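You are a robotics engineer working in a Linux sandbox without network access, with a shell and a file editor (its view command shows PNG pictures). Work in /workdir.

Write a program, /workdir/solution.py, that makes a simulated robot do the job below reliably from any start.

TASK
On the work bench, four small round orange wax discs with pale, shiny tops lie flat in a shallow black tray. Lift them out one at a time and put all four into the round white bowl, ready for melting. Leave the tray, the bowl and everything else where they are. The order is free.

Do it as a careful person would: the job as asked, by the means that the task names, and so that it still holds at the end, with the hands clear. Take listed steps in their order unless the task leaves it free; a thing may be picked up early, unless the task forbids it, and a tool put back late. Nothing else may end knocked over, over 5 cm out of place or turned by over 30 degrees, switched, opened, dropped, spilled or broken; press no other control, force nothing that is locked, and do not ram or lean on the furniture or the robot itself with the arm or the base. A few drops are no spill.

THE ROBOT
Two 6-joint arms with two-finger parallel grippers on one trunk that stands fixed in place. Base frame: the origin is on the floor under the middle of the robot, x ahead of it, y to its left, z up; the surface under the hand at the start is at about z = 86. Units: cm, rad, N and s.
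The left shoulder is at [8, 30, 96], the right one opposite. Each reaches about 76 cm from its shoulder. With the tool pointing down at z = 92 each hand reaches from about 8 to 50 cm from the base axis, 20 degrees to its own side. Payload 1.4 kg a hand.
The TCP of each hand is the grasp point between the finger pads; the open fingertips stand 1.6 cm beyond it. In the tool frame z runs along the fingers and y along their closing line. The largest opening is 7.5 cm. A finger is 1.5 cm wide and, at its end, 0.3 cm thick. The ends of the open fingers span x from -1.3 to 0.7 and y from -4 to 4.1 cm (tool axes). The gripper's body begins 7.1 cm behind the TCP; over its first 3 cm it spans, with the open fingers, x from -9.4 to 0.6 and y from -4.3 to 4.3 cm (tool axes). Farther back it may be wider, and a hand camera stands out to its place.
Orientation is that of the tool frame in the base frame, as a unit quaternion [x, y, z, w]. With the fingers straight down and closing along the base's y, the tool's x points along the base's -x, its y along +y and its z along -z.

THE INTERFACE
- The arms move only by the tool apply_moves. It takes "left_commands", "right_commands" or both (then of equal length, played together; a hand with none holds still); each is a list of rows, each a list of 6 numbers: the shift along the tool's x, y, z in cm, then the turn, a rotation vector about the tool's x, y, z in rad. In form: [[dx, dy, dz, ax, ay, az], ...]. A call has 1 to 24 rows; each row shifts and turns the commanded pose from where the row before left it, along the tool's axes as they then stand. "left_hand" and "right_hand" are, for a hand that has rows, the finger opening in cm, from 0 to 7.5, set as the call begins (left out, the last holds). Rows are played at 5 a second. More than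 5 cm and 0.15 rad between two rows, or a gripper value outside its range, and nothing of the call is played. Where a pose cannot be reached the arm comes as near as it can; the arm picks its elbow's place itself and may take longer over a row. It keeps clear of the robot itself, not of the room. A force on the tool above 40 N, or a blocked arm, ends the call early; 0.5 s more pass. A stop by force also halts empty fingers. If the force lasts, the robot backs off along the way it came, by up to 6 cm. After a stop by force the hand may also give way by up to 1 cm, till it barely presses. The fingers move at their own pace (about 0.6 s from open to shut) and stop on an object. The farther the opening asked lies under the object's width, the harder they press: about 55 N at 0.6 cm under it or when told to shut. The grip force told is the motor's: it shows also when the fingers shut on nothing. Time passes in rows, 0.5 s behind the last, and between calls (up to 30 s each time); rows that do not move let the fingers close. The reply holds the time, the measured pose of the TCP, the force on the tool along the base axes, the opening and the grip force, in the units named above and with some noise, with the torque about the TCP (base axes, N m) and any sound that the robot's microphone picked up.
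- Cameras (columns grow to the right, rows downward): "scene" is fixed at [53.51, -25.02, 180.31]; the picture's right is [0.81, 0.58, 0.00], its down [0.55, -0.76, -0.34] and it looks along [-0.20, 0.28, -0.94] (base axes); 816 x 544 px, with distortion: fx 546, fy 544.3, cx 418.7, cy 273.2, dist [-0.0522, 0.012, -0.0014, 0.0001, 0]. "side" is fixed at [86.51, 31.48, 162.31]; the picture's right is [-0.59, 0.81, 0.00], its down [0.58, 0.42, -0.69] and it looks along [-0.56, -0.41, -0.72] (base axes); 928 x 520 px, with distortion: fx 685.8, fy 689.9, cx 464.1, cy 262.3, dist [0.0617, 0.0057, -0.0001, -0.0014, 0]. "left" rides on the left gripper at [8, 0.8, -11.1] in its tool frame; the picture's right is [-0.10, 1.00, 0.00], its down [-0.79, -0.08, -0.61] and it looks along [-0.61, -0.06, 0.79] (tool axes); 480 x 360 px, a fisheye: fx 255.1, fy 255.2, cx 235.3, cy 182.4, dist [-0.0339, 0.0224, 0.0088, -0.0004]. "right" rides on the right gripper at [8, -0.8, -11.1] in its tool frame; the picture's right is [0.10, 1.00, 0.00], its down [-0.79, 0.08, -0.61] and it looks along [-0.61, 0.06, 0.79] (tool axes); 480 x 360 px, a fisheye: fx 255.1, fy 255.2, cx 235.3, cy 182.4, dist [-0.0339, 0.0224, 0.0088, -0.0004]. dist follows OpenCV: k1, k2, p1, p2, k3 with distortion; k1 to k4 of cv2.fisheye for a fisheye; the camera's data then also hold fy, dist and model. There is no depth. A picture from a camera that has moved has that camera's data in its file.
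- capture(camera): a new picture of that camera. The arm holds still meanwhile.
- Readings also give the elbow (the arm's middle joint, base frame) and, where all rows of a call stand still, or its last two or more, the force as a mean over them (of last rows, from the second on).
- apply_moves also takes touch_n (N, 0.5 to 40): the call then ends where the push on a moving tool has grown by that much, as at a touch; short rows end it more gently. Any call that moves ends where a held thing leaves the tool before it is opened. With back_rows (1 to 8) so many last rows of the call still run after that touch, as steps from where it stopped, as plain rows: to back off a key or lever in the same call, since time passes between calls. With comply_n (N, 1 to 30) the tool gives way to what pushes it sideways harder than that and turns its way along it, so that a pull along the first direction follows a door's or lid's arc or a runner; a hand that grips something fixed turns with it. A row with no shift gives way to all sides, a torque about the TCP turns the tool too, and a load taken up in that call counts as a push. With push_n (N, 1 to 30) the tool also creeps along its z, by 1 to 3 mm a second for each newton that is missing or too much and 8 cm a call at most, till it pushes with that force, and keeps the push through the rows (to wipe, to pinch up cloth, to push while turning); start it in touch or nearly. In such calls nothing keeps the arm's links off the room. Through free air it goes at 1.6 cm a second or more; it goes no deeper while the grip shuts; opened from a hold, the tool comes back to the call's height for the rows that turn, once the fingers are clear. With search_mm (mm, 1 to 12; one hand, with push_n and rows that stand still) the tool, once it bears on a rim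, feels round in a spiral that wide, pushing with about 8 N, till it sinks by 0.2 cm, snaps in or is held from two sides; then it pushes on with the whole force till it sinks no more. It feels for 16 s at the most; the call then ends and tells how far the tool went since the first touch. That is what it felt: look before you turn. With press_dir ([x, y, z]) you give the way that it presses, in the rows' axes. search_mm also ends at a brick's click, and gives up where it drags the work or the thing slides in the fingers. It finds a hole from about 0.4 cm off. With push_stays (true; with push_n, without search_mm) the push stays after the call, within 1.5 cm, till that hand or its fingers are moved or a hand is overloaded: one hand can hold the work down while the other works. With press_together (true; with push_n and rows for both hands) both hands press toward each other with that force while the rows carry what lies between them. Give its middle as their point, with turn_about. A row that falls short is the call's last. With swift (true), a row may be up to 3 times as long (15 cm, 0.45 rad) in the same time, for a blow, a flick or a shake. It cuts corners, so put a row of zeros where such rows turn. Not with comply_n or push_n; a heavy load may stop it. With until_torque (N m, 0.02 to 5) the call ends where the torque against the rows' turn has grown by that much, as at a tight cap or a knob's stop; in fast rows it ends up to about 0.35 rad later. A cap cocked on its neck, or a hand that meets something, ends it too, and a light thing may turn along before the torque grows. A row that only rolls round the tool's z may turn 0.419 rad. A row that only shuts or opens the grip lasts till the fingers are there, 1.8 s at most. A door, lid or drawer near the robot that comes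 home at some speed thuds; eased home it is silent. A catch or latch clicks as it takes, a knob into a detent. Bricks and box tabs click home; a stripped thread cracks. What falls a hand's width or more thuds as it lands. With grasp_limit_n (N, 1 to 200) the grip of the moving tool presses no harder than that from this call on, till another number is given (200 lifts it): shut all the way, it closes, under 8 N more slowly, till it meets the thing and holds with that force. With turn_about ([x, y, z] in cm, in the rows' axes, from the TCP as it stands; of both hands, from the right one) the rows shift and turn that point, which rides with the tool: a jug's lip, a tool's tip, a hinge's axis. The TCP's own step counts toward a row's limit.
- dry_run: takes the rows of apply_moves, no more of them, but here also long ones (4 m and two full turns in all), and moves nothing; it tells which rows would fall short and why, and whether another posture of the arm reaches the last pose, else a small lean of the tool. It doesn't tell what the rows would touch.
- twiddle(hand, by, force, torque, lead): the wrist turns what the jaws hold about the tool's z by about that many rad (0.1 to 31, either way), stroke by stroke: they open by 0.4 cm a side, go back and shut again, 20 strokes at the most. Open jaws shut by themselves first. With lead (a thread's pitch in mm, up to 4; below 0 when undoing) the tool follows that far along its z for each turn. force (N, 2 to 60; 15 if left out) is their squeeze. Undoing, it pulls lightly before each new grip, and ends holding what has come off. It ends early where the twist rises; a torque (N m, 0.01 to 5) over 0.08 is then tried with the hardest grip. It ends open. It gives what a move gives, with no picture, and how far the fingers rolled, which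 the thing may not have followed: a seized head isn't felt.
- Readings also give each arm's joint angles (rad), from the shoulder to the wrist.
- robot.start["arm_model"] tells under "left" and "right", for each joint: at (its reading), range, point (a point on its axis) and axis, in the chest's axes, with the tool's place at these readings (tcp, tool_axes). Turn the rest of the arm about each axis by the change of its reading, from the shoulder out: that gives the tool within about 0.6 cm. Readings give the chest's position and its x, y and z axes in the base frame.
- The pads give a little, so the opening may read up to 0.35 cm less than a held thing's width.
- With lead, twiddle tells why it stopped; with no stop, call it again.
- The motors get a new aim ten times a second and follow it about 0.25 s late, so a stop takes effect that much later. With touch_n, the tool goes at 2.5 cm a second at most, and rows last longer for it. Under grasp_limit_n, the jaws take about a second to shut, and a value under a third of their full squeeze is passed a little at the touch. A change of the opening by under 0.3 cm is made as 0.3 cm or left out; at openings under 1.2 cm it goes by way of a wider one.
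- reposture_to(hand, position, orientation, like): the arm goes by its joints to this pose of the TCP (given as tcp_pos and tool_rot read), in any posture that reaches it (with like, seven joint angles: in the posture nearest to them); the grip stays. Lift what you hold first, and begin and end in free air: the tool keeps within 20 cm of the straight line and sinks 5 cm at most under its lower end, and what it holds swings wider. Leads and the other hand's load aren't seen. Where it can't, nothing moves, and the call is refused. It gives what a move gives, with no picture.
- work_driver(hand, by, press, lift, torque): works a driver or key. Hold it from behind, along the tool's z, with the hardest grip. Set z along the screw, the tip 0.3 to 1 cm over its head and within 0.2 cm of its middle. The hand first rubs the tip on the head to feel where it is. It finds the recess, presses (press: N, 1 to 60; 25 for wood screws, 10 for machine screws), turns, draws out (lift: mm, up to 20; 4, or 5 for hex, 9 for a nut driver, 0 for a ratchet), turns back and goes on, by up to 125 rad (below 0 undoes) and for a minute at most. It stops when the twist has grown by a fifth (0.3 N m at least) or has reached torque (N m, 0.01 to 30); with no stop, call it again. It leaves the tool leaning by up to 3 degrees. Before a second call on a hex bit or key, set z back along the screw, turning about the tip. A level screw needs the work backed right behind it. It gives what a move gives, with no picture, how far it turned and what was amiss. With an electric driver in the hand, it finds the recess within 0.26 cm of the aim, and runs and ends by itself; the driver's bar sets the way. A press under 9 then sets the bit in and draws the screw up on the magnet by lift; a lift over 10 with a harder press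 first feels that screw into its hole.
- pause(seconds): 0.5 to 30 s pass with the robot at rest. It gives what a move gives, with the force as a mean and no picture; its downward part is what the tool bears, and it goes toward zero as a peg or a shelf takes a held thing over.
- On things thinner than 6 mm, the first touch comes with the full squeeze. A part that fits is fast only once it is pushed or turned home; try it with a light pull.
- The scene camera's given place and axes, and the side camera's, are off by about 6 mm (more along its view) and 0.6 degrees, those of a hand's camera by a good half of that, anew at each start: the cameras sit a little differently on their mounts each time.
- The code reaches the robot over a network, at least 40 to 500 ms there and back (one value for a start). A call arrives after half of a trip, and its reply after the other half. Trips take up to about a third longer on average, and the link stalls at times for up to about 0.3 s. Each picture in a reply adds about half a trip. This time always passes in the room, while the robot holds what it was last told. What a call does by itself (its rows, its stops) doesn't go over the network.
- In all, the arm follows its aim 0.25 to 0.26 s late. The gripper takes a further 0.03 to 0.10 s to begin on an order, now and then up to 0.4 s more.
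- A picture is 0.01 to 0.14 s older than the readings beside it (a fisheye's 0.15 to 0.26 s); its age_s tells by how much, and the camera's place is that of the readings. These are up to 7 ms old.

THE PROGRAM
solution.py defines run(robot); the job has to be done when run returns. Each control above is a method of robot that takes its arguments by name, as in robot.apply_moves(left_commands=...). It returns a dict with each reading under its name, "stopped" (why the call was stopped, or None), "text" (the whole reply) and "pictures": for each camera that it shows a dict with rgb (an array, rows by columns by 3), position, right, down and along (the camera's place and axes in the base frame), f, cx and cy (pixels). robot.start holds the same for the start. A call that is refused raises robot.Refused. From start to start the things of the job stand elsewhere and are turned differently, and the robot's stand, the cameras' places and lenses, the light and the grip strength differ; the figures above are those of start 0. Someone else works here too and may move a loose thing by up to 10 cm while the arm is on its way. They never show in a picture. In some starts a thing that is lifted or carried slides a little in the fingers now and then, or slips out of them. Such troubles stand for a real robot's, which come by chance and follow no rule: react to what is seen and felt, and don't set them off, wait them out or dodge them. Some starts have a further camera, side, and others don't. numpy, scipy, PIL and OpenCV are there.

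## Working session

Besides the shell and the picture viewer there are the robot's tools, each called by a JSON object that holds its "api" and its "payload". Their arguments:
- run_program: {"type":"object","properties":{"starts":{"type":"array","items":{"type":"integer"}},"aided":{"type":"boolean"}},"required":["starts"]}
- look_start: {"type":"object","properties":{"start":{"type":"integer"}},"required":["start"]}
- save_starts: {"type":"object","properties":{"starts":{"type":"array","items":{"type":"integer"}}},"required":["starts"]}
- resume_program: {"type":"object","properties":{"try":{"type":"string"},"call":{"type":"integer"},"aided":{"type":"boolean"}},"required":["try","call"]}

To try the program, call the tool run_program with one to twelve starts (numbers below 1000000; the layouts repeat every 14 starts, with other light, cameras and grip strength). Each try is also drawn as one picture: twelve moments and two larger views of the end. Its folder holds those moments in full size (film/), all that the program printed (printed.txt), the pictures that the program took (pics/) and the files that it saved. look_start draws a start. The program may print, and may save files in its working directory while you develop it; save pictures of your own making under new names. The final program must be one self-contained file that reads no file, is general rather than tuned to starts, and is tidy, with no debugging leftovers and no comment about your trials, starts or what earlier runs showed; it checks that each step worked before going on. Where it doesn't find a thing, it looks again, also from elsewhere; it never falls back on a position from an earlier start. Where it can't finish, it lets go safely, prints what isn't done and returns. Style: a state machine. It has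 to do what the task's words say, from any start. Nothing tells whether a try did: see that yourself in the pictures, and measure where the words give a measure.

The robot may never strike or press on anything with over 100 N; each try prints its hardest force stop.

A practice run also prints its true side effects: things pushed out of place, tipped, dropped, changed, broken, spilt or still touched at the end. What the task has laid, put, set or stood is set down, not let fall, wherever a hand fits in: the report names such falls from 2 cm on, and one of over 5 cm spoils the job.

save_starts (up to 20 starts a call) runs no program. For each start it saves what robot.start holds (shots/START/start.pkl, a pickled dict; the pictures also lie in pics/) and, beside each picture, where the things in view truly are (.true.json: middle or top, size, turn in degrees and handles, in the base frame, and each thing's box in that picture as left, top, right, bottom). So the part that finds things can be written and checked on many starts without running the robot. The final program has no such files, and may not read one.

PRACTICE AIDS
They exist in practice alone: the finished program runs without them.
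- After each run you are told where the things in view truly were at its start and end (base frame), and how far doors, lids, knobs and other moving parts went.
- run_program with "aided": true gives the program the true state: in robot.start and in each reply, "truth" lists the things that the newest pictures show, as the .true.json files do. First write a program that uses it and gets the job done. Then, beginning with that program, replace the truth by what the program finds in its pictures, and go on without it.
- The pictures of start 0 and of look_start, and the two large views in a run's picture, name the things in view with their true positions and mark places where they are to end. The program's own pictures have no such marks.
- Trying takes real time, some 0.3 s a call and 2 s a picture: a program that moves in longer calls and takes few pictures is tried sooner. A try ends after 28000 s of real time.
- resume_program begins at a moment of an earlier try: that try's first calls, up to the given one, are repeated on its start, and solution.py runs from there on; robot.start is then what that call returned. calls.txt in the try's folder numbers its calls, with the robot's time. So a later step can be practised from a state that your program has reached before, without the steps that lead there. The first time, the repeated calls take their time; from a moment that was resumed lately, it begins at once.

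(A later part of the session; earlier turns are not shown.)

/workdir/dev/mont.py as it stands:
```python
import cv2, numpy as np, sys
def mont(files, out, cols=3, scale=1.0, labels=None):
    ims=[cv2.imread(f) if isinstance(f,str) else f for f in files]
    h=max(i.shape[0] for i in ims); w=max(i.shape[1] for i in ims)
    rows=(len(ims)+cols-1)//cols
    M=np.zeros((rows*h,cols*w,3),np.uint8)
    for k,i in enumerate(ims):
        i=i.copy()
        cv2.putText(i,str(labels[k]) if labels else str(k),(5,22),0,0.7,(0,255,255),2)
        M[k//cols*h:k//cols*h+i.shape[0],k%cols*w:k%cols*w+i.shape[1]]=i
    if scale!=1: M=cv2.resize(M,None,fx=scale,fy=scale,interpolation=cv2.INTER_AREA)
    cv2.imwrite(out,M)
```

View /workdir/dev/m0.png

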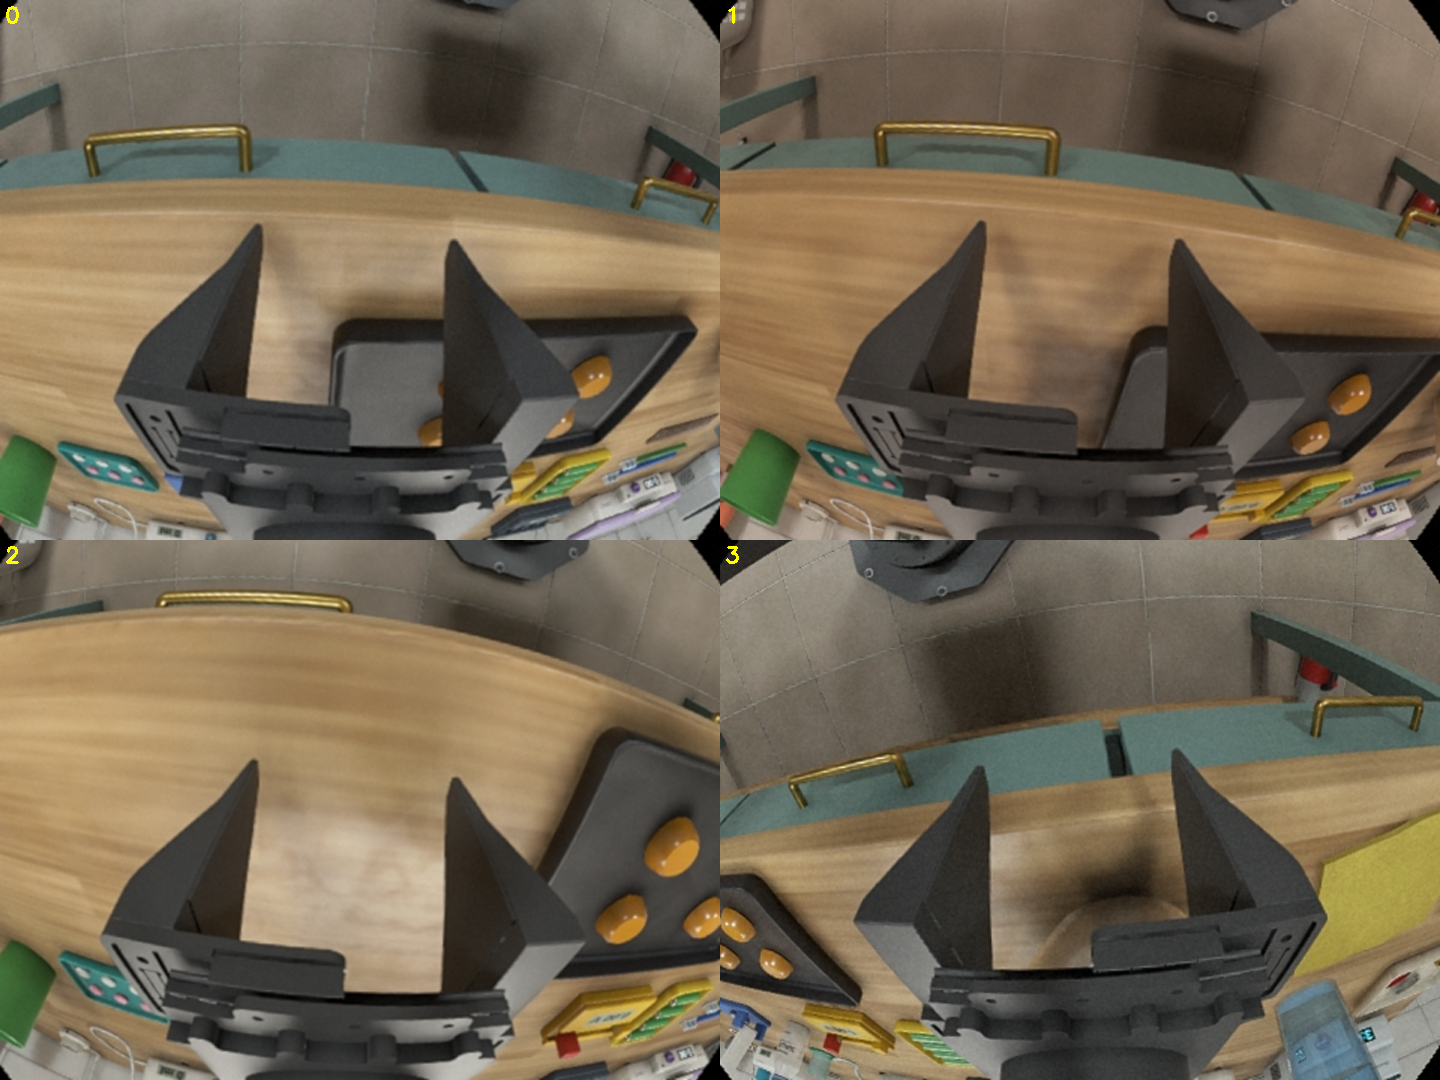

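```bash
cd /workdir; cat > solution.py <<'E'
import numpy as np, pickle
from scipy.spatial.transform import Rotation as Rot
np.set_printoptions(precision=2,suppress=True,linewidth=200)
def tool(az,tilt,roll=0):
    R0=np.diag([-1.,1,-1])
    return Rot.from_euler('z',az).as_matrix()@Rot.from_euler('y',-tilt).as_matrix()@R0@Rot.from_euler('z',roll).as_matrix()
class H:
    def __init__(s,robot):
        s.robot=robot; s.r=robot.start; s.log=[]
    def pose(s,side):
        return np.array(s.r[side+'_tcp_pos']),Rot.from_quat(s.r[side+'_tool_rot']).as_matrix()
    def move(s,side,p,R,step=2.0,hold=0,**kw):
        p0,R0=s.pose(side)
        rv=Rot.from_matrix(R0.T@R).as_rotvec()
        n=int(max(1,np.ceil(np.linalg.norm(p-p0)/step),np.ceil(np.linalg.norm(rv)/0.1)))
        rows=[];Rc=R0
        for i in range(n):
            rows.append([*(Rc.T@(p-p0)/n),*(rv/n)]); Rc=Rc@Rot.from_rotvec(rv/n).as_matrix()
        rows+=[[0]*6]*hold
        s.r=s.robot.apply_moves(**{side+'_commands':[[float(v) for v in r] for r in rows]},**kw)
        p1,R1=s.pose(side)
        print(side,'t',s.r['clock'],'aim',p,'err',p1-p,'rot',np.degrees(Rot.from_matrix(R1@R.T).as_rotvec()),'F',s.r[side+'_wrist_force'],'w',s.r[side+'_gripper_width'],s.r[side+'_grasp_force'],s.r['stopped'],list(s.r.get('pictures',{})))
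    def cap(s,cam,tag):
        r=s.robot.capture(camera=cam)
        s.log.append((tag,cam,r))
        return r
def run(robot):
    h=H(robot)
    T=robot.start['truth']
    print(type(T))
    T=T['things'] if isinstance(T,dict) else T
    D=sorted([np.array(o['centre']) for o in T if o['name']=='wax disc'],key=lambda d:(d[0],-d[1]))
    d=D[0]
    side='right'
    p,R=h.pose(side)
    az=np.arctan2(d[1]+30,d[0]-6)
    h.move(side,p+[0,0,8],tool(0,np.radians(20)))
    print(h.r['text'])
    for i in range(3):
        p,R=h.pose(side); h.move(side,p,R); print(h.pose(side)[0])
    R=tool(az,np.radians(22))
    for dz in (9,9,9,6,4,4,2.5,1.5,1.5,1.2):
        h.move(side,d+[0,0,dz],R,step=1.5)
        r=h.cap(side,f'dz{dz}')
    print(r.keys()); print(r['text'])
    p,_=h.pose(side)
    h.move(side,p,R,hold=6,right_hand=0,grasp_limit_n=12)
    h.cap(side,'closed')
    h.move(side,p+[0,0,4],R,step=1)
    h.cap(side,'lifted'); h.cap('scene','lifted');h.cap('side','lifted')
    for i in range(8):
        p,_=h.pose(side)
        h.move(side,p+[0,0,-0.6],R,step=1,hold=2)
    h.cap(side,'down')
    p,_=h.pose(side)
    h.move(side,p,R,hold=3,right_hand=5.5)
    h.cap(side,'open')
    h.move(side,p+[0,0,6],R,step=1)
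    h.cap(side,'up')
    for w in (7.5,4,2,0):
        p,_=h.pose(side)
        h.move(side,p,R,hold=5,right_hand=w); h.cap(side,f'w{w}')
    pickle.dump(h.log,open('log.pkl','wb'))
E
```

```text
(no output)
```

{"api": "run_program", "payload": {"starts": [0], "aided": true}}

```text
start 0: the program ran to its end; ended at 50 s after 51 calls; force stops 0; side effects: none; picture: runs/002_start0/film.png
truly, at the start (base frame, cm): wax disc middle [50.0, -22.2, 87.2], turned 90.0 degrees; washing bowl middle [47.1, 11.2, 89.1], turned -47.0 degrees; wax disc middle [50.0, -12.2, 87.2], turned 90.0 degrees; wax disc middle [56.0, -22.2, 87.2], turned 90.0 degrees; wax disc middle [56.0, -12.2, 87.2], turned 90.0 degrees; makeup tray middle [53.0, -17.2, 87.0], turned 90.0 degrees; cleaning cloth middle [50.7, 48.2, 86.3], its own corners [[60.0, 41.6, 86.3], [57.2, 57.1, 86.3], [41.7, 54.6, 86.3], [44.5, 39.1, 86.4]], 100% lying open; tablet drawer middle [57.5, -43.6, 72.8], slid to 0.0 (shut 0.0, open 33.0); comb middle [69.0, 21.8, 86.2], turned -94.0 degrees; battery drawer middle [57.5, 51.2, 72.8], slid to 0.0 (shut 0.0, open 33.0); pill crusher lever middle [72.0, -36.7, 95.6], turned to -75.0 degrees (shut -75.0, open 0.0); pill crusher middle [72.0, -40.5, 88.1], turned 0.0 degrees; saline bottle middle [73.0, -24.0, 91.4], turned -90.0 degrees; water jug middle [72.0, 40.8, 92.3], turned 90.0 degrees; saline bottle cap middle [73.0, -24.0, 96.3], turned -90.0 degrees; dental drawer middle [57.5, 3.5, 72.8], slid to 0.0 (shut 0.0, open 33.0)
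truly, at the end (base frame, cm): wax disc middle [50.0, -22.2, 87.2], turned 90.0 degrees; washing bowl middle [47.1, 11.2, 89.1], turned -47.0 degrees; wax disc middle [50.1, -12.1, 87.2], turned 88.0 degrees; wax disc middle [56.0, -22.2, 87.2], turned 90.0 degrees; wax disc middle [56.0, -12.2, 87.2], turned 90.0 degrees; makeup tray middle [53.0, -17.2, 87.0], turned 90.0 degrees; cleaning cloth middle [50.7, 48.2, 86.3], its own corners [[60.0, 41.6, 86.3], [57.2, 57.1, 86.3], [41.7, 54.6, 86.3], [44.5, 39.1, 86.4]], 100% lying open; battery tester middle [71.0, -13.2, 87.5], turned -90.0 degrees; battery tester slider middle [72.7, -16.7, 88.9], slid to -0.0 (shut 0.0, open 1.4); rechargeable battery middle [69.7, -0.2, 87.1], turned -90.0 degrees; saline bottle cap middle [73.0, -24.0, 96.3], turned -90.0 degrees; saline bottle middle [73.0, -24.0, 91.4], turned -90.0 degrees; rechargeable battery middle [72.6, -0.2, 87.1], turned -90.0 degrees; dental drawer middle [57.5, 3.5, 72.8], slid to 0.0 (shut 0.0, open 33.0); battery tray middle [74.0, -0.2, 86.8], turned -90.0 degrees; rechargeable battery middle [75.5, -0.2, 87.1], turned -90.0 degrees
truly, parts that move: tablet drawer slides from 0 (shut) to 330 (open) mm: 0 at the start, 0 to 0 on the way, 0 at the end; battery drawer slides from 0 (shut) to 330 (open) mm: 0 at the start, 0 to 0 on the way, 0 at the end; pill crusher lever turns from -75 (shut) to 0 (open) degrees: -75 at the start, -75 to -75 on the way, -75 at the end; dental drawer slides from 0 (shut) to 330 (open) mm: 0 at the start, 0 to 0 on the way, 0 at the end; battery tester slider slides from 0 (shut) to 14 (open) mm: -0 at the start, -0 to -0 on the way, -0 at the end
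12 0.07 0.3 ] rot [ 0.16 -0.54  0.08] F [4.0, 1.2, 1.3] w 7.5 0.2 None []
right t 16.8 aim [ 50.  -12.2  88.7] err [0.04 0.16 0.55] rot [ 0.4  -0.72  0.22] F [-6.3, -2.8, 0.0] w 7.5 0.1 None []
right t 18.0 aim [ 50.  -12.2  88.7] err [-0.09  0.04 -0.14] rot [0.07 0.4  0.2 ] F [-8.4, -3.6, -1.6] w 7.5 0.1 None []
right t 19.2 aim [ 50.  -12.2  88.4] err [ 0.15 -0.04  0.02] rot [ 0.31 -0.03  0.01] F [-5.3, -0.6, 1.2] w 7.5 0.1 None []
dict_keys(['stopped', 'text', 'taken', 'truth', 'pictures'])
taken
right t 21.7 aim [ 50.15 -12.24  88.42] err [ 0.03 -0.09 -0.01] rot [ 0.11 -0.05 -0.17] F [-5.7, -1.3, 0.0] w 4.81 0.1 None []
right t 23.7 aim [ 50.15 -12.24  92.42] err [-0.08  0.01 -0.95] rot [-0.49  1.    0.01] F [-0.7, -1.1, -2.2] w 3.52 7.9 None []
right t 26.0 aim [ 50.07 -12.23  90.87] err [-0.02  0.03  0.09] rot [-0.24  0.34  0.03] F [4.0, 0.9, 1.2] w 3.52 7.5 None []
right t 27.3 aim [ 50.05 -12.2   90.36] err [0.02 0.01 0.07] rot [-0.2   0.12  0.02] F [5.0, 2.2, 0.6] w 3.52 8.0 None []
right t 28.7 aim [ 50.07 -12.19  89.83] err [-0.07 -0.03 -0.14] rot [-0.06  0.01  0.06] F [4.3, 2.2, 0.1] w 3.52 7.9 None []
right t 30.0 aim [ 50.   -12.22  89.09] err [0.08 0.03 0.25] rot [ 0.02 -0.32 -0.07] F [4.9, 1.6, 0.6] w 3.52 7.5 None []
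right t 31.3 aim [ 50.08 -12.19  88.74] err [ 0.03 -0.02  0.37] rot [ 0.15 -0.41 -0.05] F [3.5, 0.4, 0.3] w 3.52 7.8 None []
right t 32.6 aim [ 50.11 -12.21  88.51] err [0.01 0.02 0.35] rot [ 0.2  -0.65 -0.04] F [-0.8, -0.2, 1.3] w 3.52 7.3 None []
right t 33.9 aim [ 50.12 -12.19  88.26] err [0.03 0.   0.39] rot [ 0.26 -0.39 -0.03] F [-5.5, -1.9, 0.1] w 3.52 7.9 None []
right t 35.2 aim [ 50.15 -12.19  88.05] err [0.   0.03 0.57] rot [ 0.26 -0.39 -0.03] F [-3.5, -1.8, 3.5] w 3.52 7.0 None []
right t 37.5 aim [ 50.15 -12.16  88.62] err [ 0.01 -0.06 -0.44] rot [ 0.04  0.17 -0.05] F [-4.0, -1.6, 2.0] w 5.53 0.0 None []
right t 40.0 aim [ 50.15 -12.16  94.62] err [ 0.09  0.04 -1.1 ] rot [-0.44  1.24  0.15] F [-5.8, -1.8, -2.4] w 5.53 0.0 None []
right t 42.6 aim [ 50.24 -12.12  93.52] err [-0.05 -0.04 -0.52] rot [-0.35  0.91  0.03] F [5.1, 2.1, 0.2] w 7.5 0.1 None []
right t 45.1 aim [ 50.19 -12.16  93.  ] err [0.09 0.05 0.25] rot [ 0.06 -0.65  0.03] F [-3.5, -1.4, -0.7] w 4.8 0.0 None []
right t 47.3 aim [ 50.28 -12.11  93.25] err [-0.17 -0.04  0.33] rot [-0.13 -0.23  0.03] F [4.7, 1.9, 1.1] w 2.11 0.1 None []
right t 49.5 aim [ 50.11 -12.15  93.58] err [0.18 0.04 0.1 ] rot [ 0.29 -0.5  -0.03] F [2.2, 1.2, 0.4] w 0.0 0.0 None []
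```

```bash
cd /workdir; ls runs/002_start0 runs/002_start0/pics | head -30; head -45 runs/002_start0/printed.txt; cd dev; python3 -c "
from mont import *
import pickle
L=pickle.load(open('../runs/002_start0/log.pkl','rb'))
ims=[];lab=[]
for tag,cam,r in L:
    if cam=='right' and tag not in lab:
        ims.append(r['pictures'][cam]['rgb'][...,::-1].copy()); lab.append(tag)
mont(ims[:12],'m0.png',3,1,lab)
print(L[0][2]['taken'])
"
```

```text
runs/002_start0:
calls.txt
film
film.png
log.pkl
pics
printed.txt
solution.py

runs/002_start0/pics:
000_left.json
000_left.png
000_right.json
000_right.png
000_scene.json
000_scene.png
000_side.json
000_side.png
007_right.json
007_right.png
009_right.json
009_right.png
011_right.json
011_right.png
013_right.json
013_right.png
016_right.json
016_right.png
018_right.json
018_right.png
<class 'list'>
right t 1.5 aim [ 39.75 -30.05  96.55] err [-0.03  0.   -0.07] rot [-0.13  0.55  0.09] F [4.4, -0.3, 1.8] w 7.5 0.0 None []
clock: 1.5
left_tcp_pos: [39.94, 29.68, 88.57]
left_tool_rot: [0.006, 1.0, -0.003, 0.004]
left_wrist_force: [0.1, 0.0, -0.6]
left_torque: [-0.02, 0.01, -0.03]
left_gripper_width: 7.5
left_grasp_force: 0.0
left_joint angles: [0.007, 0.466, 0.0, 1.623, 1.044, 1.564, -0.005]
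left_elbow: [19.91, 29.91, 119.6]
right_tcp_pos: [39.72, -30.05, 96.48]
right_tool_rot: [-0.001, 0.986, -0.001, 0.169]
right_wrist_force: [4.4, -0.3, 1.8]
right_torque: [0.01, 0.05, 0.05]
right_gripper_width: 7.5
right_grasp_force: 0.0
right_joint angles: [-0.002, 0.101, 0.0, 1.775, 0.925, 1.571, -0.005]
right_elbow: [10.68, -30.0, 122.3]
right joints allow a turn about the tool's z of: [2.094, -2.094]
chest position: [-0.01, -0.0, 96.0]
chest axes: [[1.0, 0.0, 0.0], [0.0, 1.0, 0.0], [0.0, 0.0, 1.0]]
right t 2.4 aim [ 39.72 -30.05  96.48] err [ 0.    0.   -0.01] rot [0. 0. 0.] F [3.3, -0.9, 1.5] w 7.5 0.1 None []
[ 39.72 -30.05  96.47]
right t 3.3 aim [ 39.72 -30.05  96.47] err [-0.01  0.    0.  ] rot [0. 0. 0.] F [3.7, -1.0, 1.0] w 7.5 0.1 None []
[ 39.71 -30.05  96.47]
right t 4.2 aim [ 39.71 -30.05  96.47] err [0. 0. 0.] rot [-0.02  0.    0.11] F [3.3, -0.7, 1.0] w 7.5 0.2 None []
[ 39.71 -30.05  96.47]
right t 7.8 aim [ 50.  -12.2  96.2] err [ 0.08 -0.21  0.35] rot [ 0.24 -0.73 -0.75] F [-8.9, -3.8, -3.4] w 7.5 0.0 None []
right t 9.0 aim [ 50.  -12.2  96.2] err [ 0.05 -0.02  0.03] rot [0.13 0.18 0.08] F [-10.2, -3.8, -5.0] w 7.5 0.2 None []
right t 10.2 aim [ 50.  -12.2  96.2] err [ 0.01  0.13 -0.14] rot [-0.06 -0.11  0.16] F [5.6, 1.6, 1.5] w 7.5 0.0 None []
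right t 11.6 aim [ 50.  -12.2  93.2] err [-0.03  0.11  0.2 ] rot [-0.24  0.23  0.13] F [5.2, 2.6, 1.8] w 7.5 0.1 None []
right t 13.1 aim [ 50.  -12.2  91.2] err [-0.18 -0.11 -0.51] rot [-0.22  0.34 -0.08] F [5.1, 2.8, 0.6] w 7.5 0.0 None []
right t 14.3 aim [ 50.  -12.2  91.2] err [-0.05 -0.05 -0.11] rot [-0.2   0.23 -0.09] F [-3.5, -0.8, -1.3] w 7.5 0.1 None []
right t 15.5 aim [ 50.  -12.2  89.7] err [0.12 0.07 0.3 ] rot [ 0.16 -0.54  0.08] F [4.0, 1.2, 1.3] w 7.5 0.2 None []
right t 16.8 aim [ 50.  -12.2  88.7] err [0.04 0.16 0.55] rot [ 0.4  -0.72  0.22] F [-6.3, -2.8, 0.0] w 7.5 0.1 None []
right t 18.0 aim [ 50.  -12.2  88.7] err [-0.09  0.04 -0.14] rot [0.07 0.4  0.2 ] F [-8.4, -3.6, -1.6] w 7.5 0.1 None []
right t 19.2 aim [ 50.  -12.2  88.4] err [ 0.15 -0.04  0.02] rot [ 0.31 -0.03  0.01] F [-5.3, -0.6, 1.2] w 7.5 0.1 None []
dict_keys(['stopped', 'text', 'taken', 'truth', 'pictures'])
taken
right t 21.7 aim [ 50.15 -12.24  88.42] err [ 0.03 -0.09 -0.01] rot [ 0.11 -0.05 -0.17] F [-5.7, -1.3, 0.0] w 4.81 0.1 None []
right t 23.7 aim [ 50.15 -12.24  92.42] err [-0.08  0.01 -0.95] rot [-0.49  1.    0.01] F [-0.7, -1.1, -2.2] w 3.52 7.9 None []
right t 26.0 aim [ 50.07 -12.23  90.87] err [-0.02  0.03  0.09] rot [-0.24  0.34  0.03] F [4.0, 0.9, 1.2] w 3.52 7.5 None []
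right t 27.3 aim [ 50.05 -12.2   90.36] err [0.02 0.01 0.07] rot [-0.2   0.12  0.02] F [5.0, 2.2, 0.6] w 3.52 8.0 None []
right t 28.7 aim [ 50.07 -12.19  89.83] err [-0.07 -0.03 -0.14] rot [-0.06  0.01  0.06] F [4.3, 2.2, 0.1] w 3.52 7.9 None []
```

View /workdir/dev/m0.png

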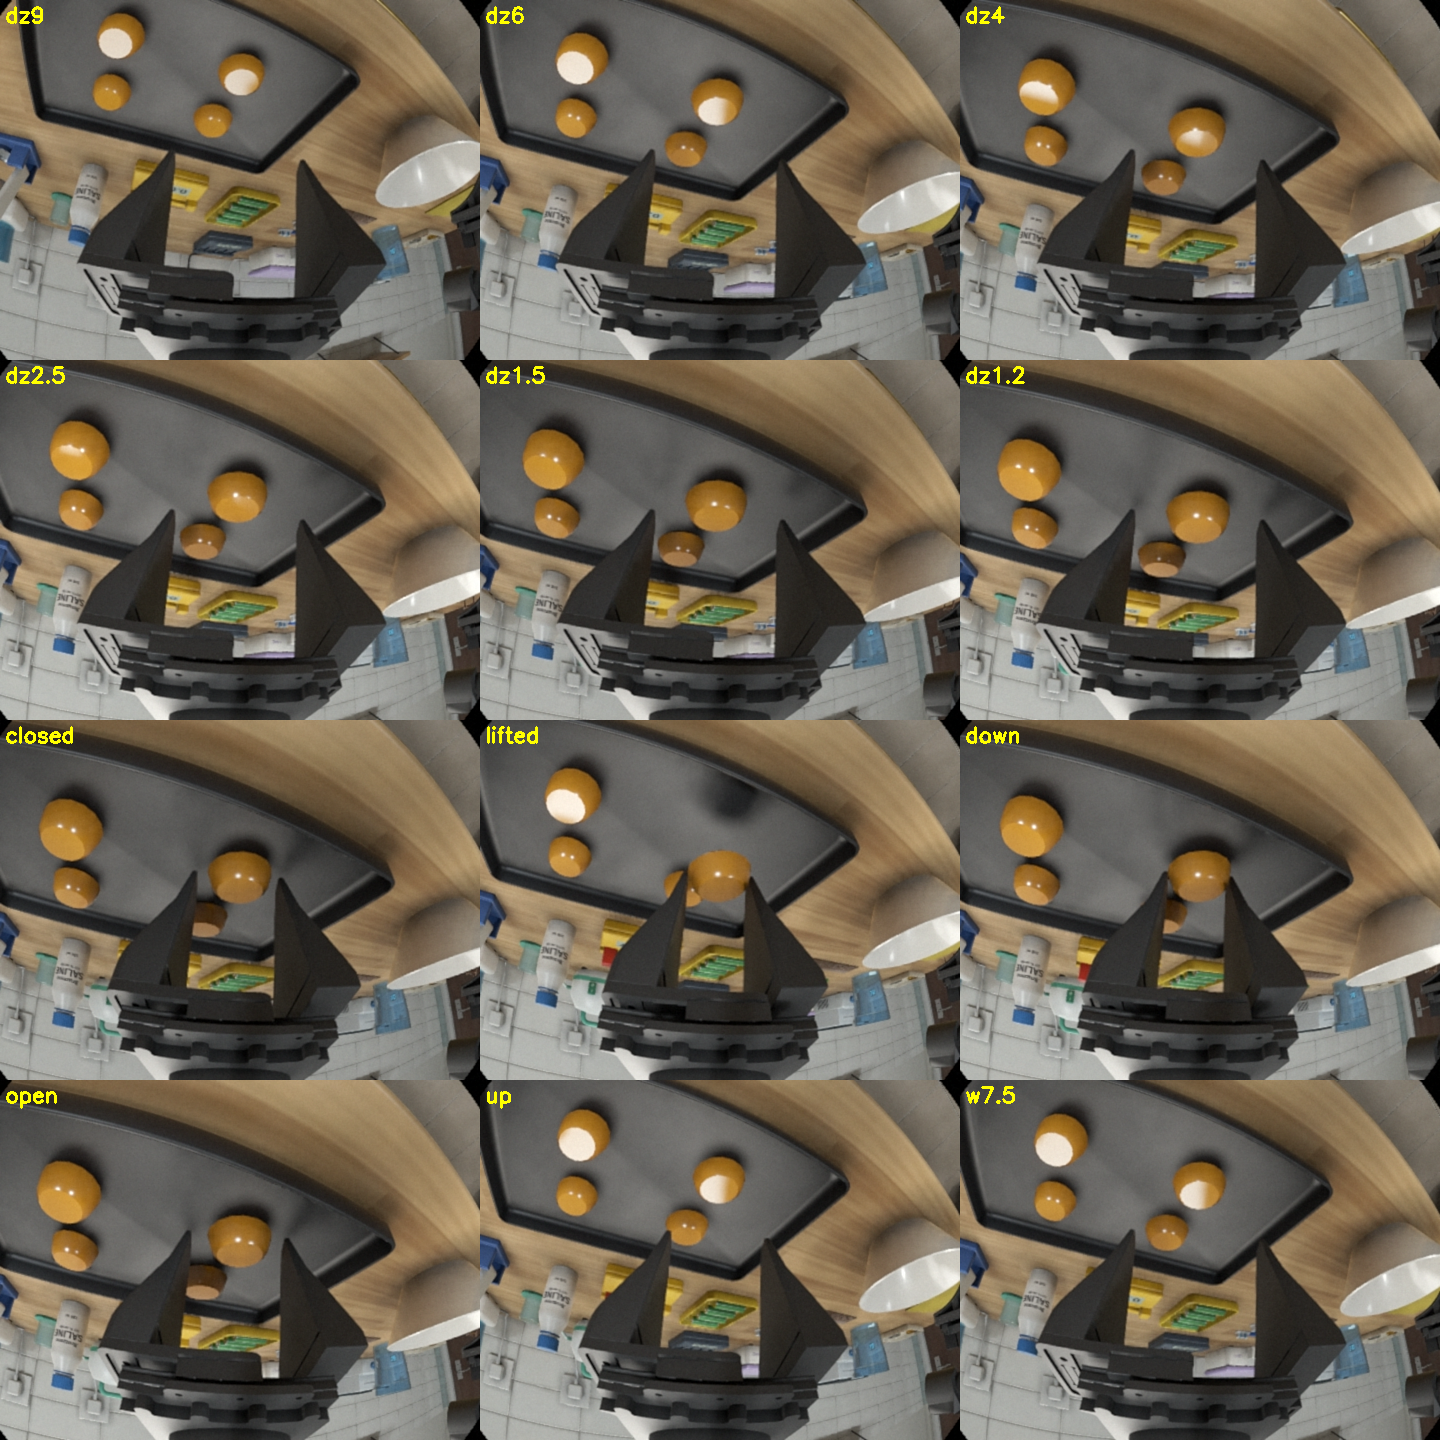

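```bash
cd /workdir/dev; python3 -c "
from mont import *
import pickle
L=pickle.load(open('../runs/002_start0/log.pkl','rb'))
D={(t,c):r['pictures'][c]['rgb'][...,::-1].copy() for t,c,r in L}
def z(i,x,y,s=60,k=4): return cv2.resize(i[y-s:y+s,x-s:x+s],None,fx=k,fy=k,interpolation=cv2.INTER_CUBIC)
ims=[z(D['dz1.2','right'],230,170),z(D['dz1.2','right'],70,130),z(D['lifted','right'],238,160),z(D['dz6','right'],110,80),z(D['w0','right'],238,140),z(D['lifted','side'],360,320)]
mont(ims,'m0.png',3)
cv2.imwrite('m1.png',D['lifted','side'])
"; cat ../runs/002_start0/calls.txt | head -20
```

```text
1 1.5 s apply_moves
2 2.4 s apply_moves
3 3.3 s apply_moves
4 4.2 s apply_moves
5 7.8 s apply_moves
6 8.0 s capture
7 9.0 s apply_moves
8 9.2 s capture
9 10.2 s apply_moves
10 10.4 s capture
11 11.6 s apply_moves
12 11.8 s capture
13 13.1 s apply_moves
14 13.3 s capture
15 14.3 s apply_moves
16 14.5 s capture
17 15.5 s apply_moves
18 15.7 s capture
19 16.8 s apply_moves
20 17.0 s capture
```

View /workdir/dev/m0.png

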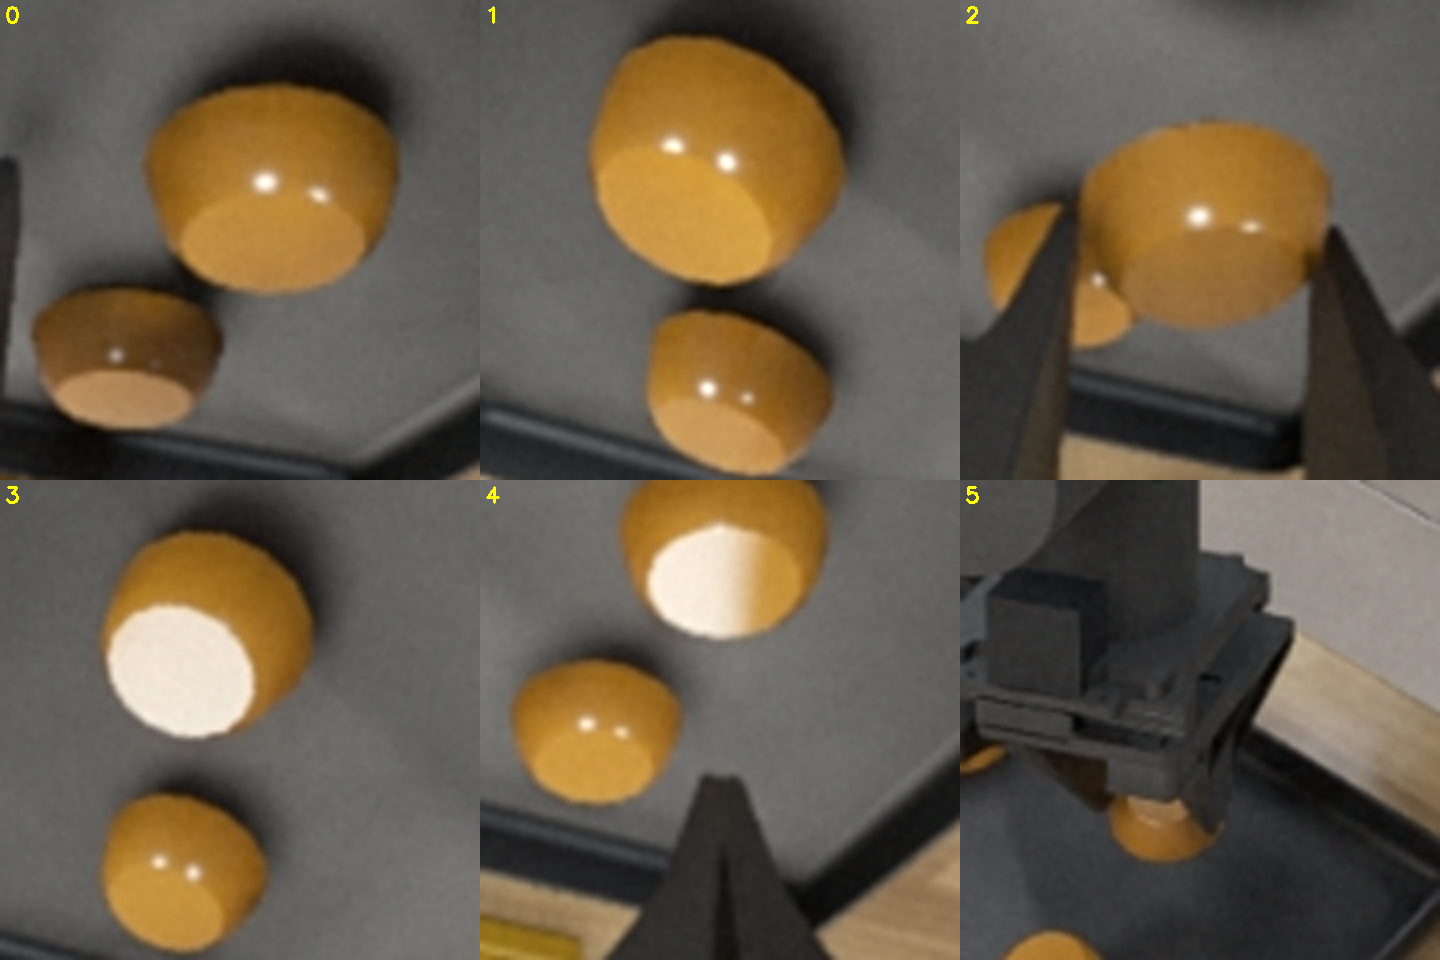

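View /workdir/dev/m1.png

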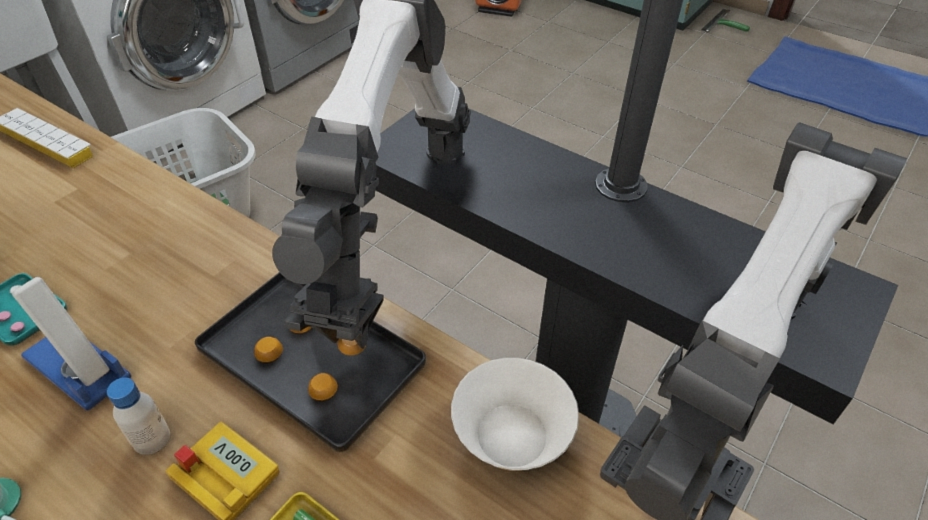

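```bash
cd /workdir; cat > solution.py <<'E'
import numpy as np, pickle
from scipy.spatial.transform import Rotation as Rot
np.set_printoptions(precision=2,suppress=True,linewidth=200)
def tool(az,tilt,roll=0):
    R0=np.diag([-1.,1,-1])
    return Rot.from_euler('z',az).as_matrix()@Rot.from_euler('y',-tilt).as_matrix()@R0@Rot.from_euler('z',roll).as_matrix()
class H:
    def __init__(s,robot):
        s.robot=robot; s.r=robot.start; s.log=[]
        s.cmd={k:s.pose(k) for k in ('left','right')}
    def pose(s,side):
        return np.array(s.r[side+'_tcp_pos']),Rot.from_quat(s.r[side+'_tool_rot']).as_matrix()
    def rep(s,side,tag):
        p,R=s.cmd[side]
        p1,R1=s.pose(side)
        print(tag,'t',s.r['clock'],'cmd',p,'err',p1-p,'rot',np.degrees(Rot.from_matrix(R1@R.T).as_rotvec()).round(1),'F',s.r[side+'_wrist_force'],'w',s.r[side+'_gripper_width'],s.r[side+'_grasp_force'],s.r['stopped'] or '')
    def move(s,side,p,R,step=2.0,hold=0,**kw):
        p0,R0=s.cmd[side]
        rv=Rot.from_matrix(R0.T@R).as_rotvec()
        n=int(max(1,np.ceil(np.linalg.norm(p-p0)/step),np.ceil(np.linalg.norm(rv)/0.1)))
        rows=[];Rc=R0
        for i in range(n):
            rows.append([*(Rc.T@(p-p0)/n),*(rv/n)]); Rc=Rc@Rot.from_rotvec(rv/n).as_matrix()
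        rows+=[[0]*6]*hold
        s.r=s.robot.apply_moves(**{side+'_commands':[[float(v) for v in r] for r in rows]},**kw)
        s.cmd[side]=(p,R)
        s.rep(side,'mv')
    def pause(s,side,n,t=0.5):
        for i in range(n):
            s.r=s.robot.pause(seconds=t); s.rep(side,'  ps')
    def cap(s,cam,tag):
        r=s.robot.capture(camera=cam)
        s.log.append((tag,cam,r,s.r))
        return r
def run(robot):
    h=H(robot)
    T=robot.start['truth']
    D=sorted([np.array(o['centre']) for o in T if o['name']=='wax disc'],key=lambda d:(d[0],-d[1]))
    d=D[0]
    side='right'
    p,R=h.pose(side)
    az=np.arctan2(d[1]+30,d[0]-6)
    h.move(side,p+[0,0,8],tool(0,np.radians(20)))
    R=tool(az,np.radians(22))
    h.move(side,d+[0,0,8],R); h.pause(side,6)
    h.move(side,d+[0,0,4],R,step=1); h.pause(side,6)
    for i in range(4): h.move(side,d+[0,0,4],R,step=1)
    h.move(side,d+[0,0,6],R,step=1); h.pause(side,4)
    h.move(side,d+[0,0,2.5],R,step=.5); h.pause(side,4)
    for z in np.arange(2,-1.6,-0.5):
        h.move(side,d+[0,0,z],R,step=.25,hold=2); h.cap(side,z)
    h.pause(side,3)
    h.move(side,d+[0,0,4],R,step=.5); h.pause(side,2)
    h.move(side,d+[0,0,-1],R,step=.25,touch_n=4); print(h.r['text'][:300]); h.pause(side,2)
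    h.cmd[side]=h.pose(side)
    h.move(side,d+[0,0,4],R,step=.5); h.pause(side,2)
    pickle.dump(h.log,open('log.pkl','wb'))
E
```

```text
(no output)
```

{"api": "run_program", "payload": {"starts": [0], "aided": true}}

```text
start 0: the program ran to its end; ended at 68 s after 57 calls; force stops 0; side effects: none; picture: runs/003_start0/film.png
truly, at the start (base frame, cm): wax disc middle [50.0, -22.2, 87.2], turned 90.0 degrees; washing bowl middle [47.1, 11.2, 89.1], turned -47.0 degrees; wax disc middle [50.0, -12.2, 87.2], turned 90.0 degrees; wax disc middle [56.0, -22.2, 87.2], turned 90.0 degrees; wax disc middle [56.0, -12.2, 87.2], turned 90.0 degrees; makeup tray middle [53.0, -17.2, 87.0], turned 90.0 degrees; cleaning cloth middle [50.7, 48.2, 86.3], its own corners [[60.0, 41.6, 86.3], [57.2, 57.1, 86.3], [41.7, 54.6, 86.3], [44.5, 39.1, 86.4]], 100% lying open; tablet drawer middle [57.5, -43.6, 72.8], slid to 0.0 (shut 0.0, open 33.0); comb middle [69.0, 21.8, 86.2], turned -94.0 degrees; battery drawer middle [57.5, 51.2, 72.8], slid to 0.0 (shut 0.0, open 33.0); pill crusher lever middle [72.0, -36.7, 95.6], turned to -75.0 degrees (shut -75.0, open 0.0); pill crusher middle [72.0, -40.5, 88.1], turned 0.0 degrees; saline bottle middle [73.0, -24.0, 91.4], turned -90.0 degrees; water jug middle [72.0, 40.8, 92.3], turned 90.0 degrees; saline bottle cap middle [73.0, -24.0, 96.3], turned -90.0 degrees; dental drawer middle [57.5, 3.5, 72.8], slid to 0.0 (shut 0.0, open 33.0)
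truly, at the end (base frame, cm): wax disc middle [50.6, -22.0, 87.2], turned 90.0 degrees; washing bowl middle [47.1, 11.2, 89.1], turned -47.0 degrees; wax disc middle [50.6, -12.1, 87.2], turned 90.0 degrees; wax disc middle [56.6, -22.1, 87.2], turned 90.0 degrees; wax disc middle [56.6, -12.1, 87.2], turned 90.0 degrees; makeup tray middle [53.6, -17.1, 87.0], turned 90.0 degrees; battery tester middle [71.0, -13.2, 87.5], turned -90.0 degrees; cleaning cloth middle [50.7, 48.2, 86.3], its own corners [[60.0, 41.6, 86.3], [57.2, 57.1, 86.3], [41.7, 54.6, 86.3], [44.5, 39.1, 86.4]], 100% lying open; battery tester slider middle [72.7, -16.7, 88.9], slid to -0.0 (shut 0.0, open 1.4); rechargeable battery middle [69.7, -0.2, 87.1], turned -90.0 degrees; dental drawer middle [57.5, 3.5, 72.8], slid to 0.0 (shut 0.0, open 33.0); saline bottle middle [73.0, -24.0, 91.4], turned -90.0 degrees; rechargeable battery middle [72.6, -0.2, 87.1], turned -90.0 degrees; saline bottle cap middle [73.0, -24.0, 96.3], turned -90.0 degrees; battery tray middle [74.0, -0.2, 86.8], turned -90.0 degrees; rechargeable battery middle [75.5, -0.2, 87.1], turned -90.0 degrees
truly, parts that move: tablet drawer slides from 0 (shut) to 330 (open) mm: 0 at the start, 0 to 0 on the way, 0 at the end; battery drawer slides from 0 (shut) to 330 (open) mm: 0 at the start, 0 to 0 on the way, 0 at the end; pill crusher lever turns from -75 (shut) to 0 (open) degrees: -75 at the start, -75 to -75 on the way, -75 at the end; dental drawer slides from 0 (shut) to 330 (open) mm: 0 at the start, 0 to 0 on the way, 0 at the end; battery tester slider slides from 0 (shut) to 14 (open) mm: -0 at the start, -0 to -0 on the way, -0 at the end
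0.1  -0.04  0.78] rot [ 0.3 -0.4 -0.1] F [-0.4, -0.9, 1.7] w 7.5 0.1 
mv t 42.3 cmd [ 50.  -12.2  88.2] err [ 0.13 -0.05  0.73] rot [ 0.3 -0.4 -0.1] F [0.4, 0.5, 1.3] w 7.5 0.1 
mv t 44.1 cmd [ 50.  -12.2  87.7] err [ 0.13 -0.05  0.7 ] rot [ 0.2 -0.4 -0.2] F [0.1, 0.3, 1.4] w 7.5 0.1 
mv t 46.0 cmd [ 50.  -12.2  87.2] err [ 0.2  -0.04  1.01] rot [ 0.3 -0.4 -0.1] F [2.6, 0.9, 3.8] w 7.5 0.0 
mv t 47.8 cmd [ 50.  -12.2  86.7] err [0.2  0.   1.47] rot [ 0.2 -0.5 -0.2] F [2.7, 0.6, 7.0] w 7.49 0.0 
mv t 49.7 cmd [ 50.  -12.2  86.2] err [ 0.22 -0.08  1.92] rot [ 0.  -0.9 -0.2] F [2.3, 1.8, 8.3] w 7.49 0.0 
mv t 51.5 cmd [ 50.  -12.2  85.7] err [0.73 0.09 2.42] rot [ 0.5 -2.5 -0.3] F [0.7, 0.9, 7.1] w 7.5 0.2 
  ps t 53.0 cmd [ 50.  -12.2  85.7] err [0.73 0.09 2.42] rot [ 0.5 -2.5 -0.3] F [0.0, 0.2, 7.6] w 7.5 0.2 
  ps t 54.3 cmd [ 50.  -12.2  85.7] err [0.74 0.09 2.42] rot [ 0.5 -2.5 -0.3] F [-0.1, 0.2, 7.7] w 7.5 0.2 
  ps t 55.5 cmd [ 50.  -12.2  85.7] err [0.74 0.09 2.42] rot [ 0.5 -2.5 -0.3] F [0.0, 0.7, 7.6] w 7.5 0.0 
mv t 58.4 cmd [ 50.  -12.2  91.2] err [ 0.02 -0.15 -0.37] rot [-0.4  0.4 -0.1] F [-2.8, -0.3, -1.9] w 7.5 0.0 
  ps t 59.6 cmd [ 50.  -12.2  91.2] err [ 0.02 -0.13 -0.36] rot [-0.4  0.4 -0.1] F [-2.7, -0.4, -1.3] w 7.5 0.1 
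  ps t 60.8 cmd [ 50.  -12.2  91.2] err [ 0.02 -0.13 -0.35] rot [-0.2  0.5 -0.1] F [-1.5, -1.3, -1.7] w 7.5 0.1 
mv t 62.3 cmd [ 50.  -12.2  86.2] err [ 0.08 -0.14  4.55] rot [-0.3  0.2 -0.2] F [-0.2, -1.0, -1.4] w 7.5 0.1 stopped in row 4 (right hand): the force on the tool changed by as much as was asked; the commanded pose now lies on the row's line, as far along as the tool got
clock: 62.3
left_tcp_pos: [39.94, 29.67, 88.58]
left_tool_rot: [0.006, 1.0, -0.003, 0.004]
left_wrist_force: [-0.6, -0.1, 0.8]
left_torque: [-0.02, 0.01, -0.02]
left_gripper_width: 7.5
left_grasp_force: 0.1
left_joint angles: [0.007, 0.466, 0.0, 1.623, 1.044, 1.564, -0.005]
left_elbow: [19.91, 29.91
  ps t 63.5 cmd [ 50.  -12.2  86.2] err [ 0.06 -0.09  4.55] rot [-0.3  0.2 -0.1] F [-0.7, 0.2, -0.5] w 7.5 0.0 
  ps t 64.7 cmd [ 50.  -12.2  86.2] err [ 0.06 -0.09  4.55] rot [-0.3  0.2 -0.1] F [0.4, 0.1, -0.5] w 7.5 0.1 
mv t 65.6 cmd [ 50.  -12.2  91.2] err [ 0.03 -0.06 -0.49] rot [-0.   0.5 -0. ] F [2.1, 1.3, -0.8] w 7.5 0.0 
  ps t 66.8 cmd [ 50.  -12.2  91.2] err [ 0.01 -0.02 -0.48] rot [-0.   0.5 -0. ] F [2.1, -0.3, -0.9] w 7.5 0.0 
  ps t 68.0 cmd [ 50.  -12.2  91.2] err [ 0.01 -0.02 -0.47] rot [-0.   0.4 -0. ] F [2.4, 0.4, 0.3] w 7.5 0.0
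```

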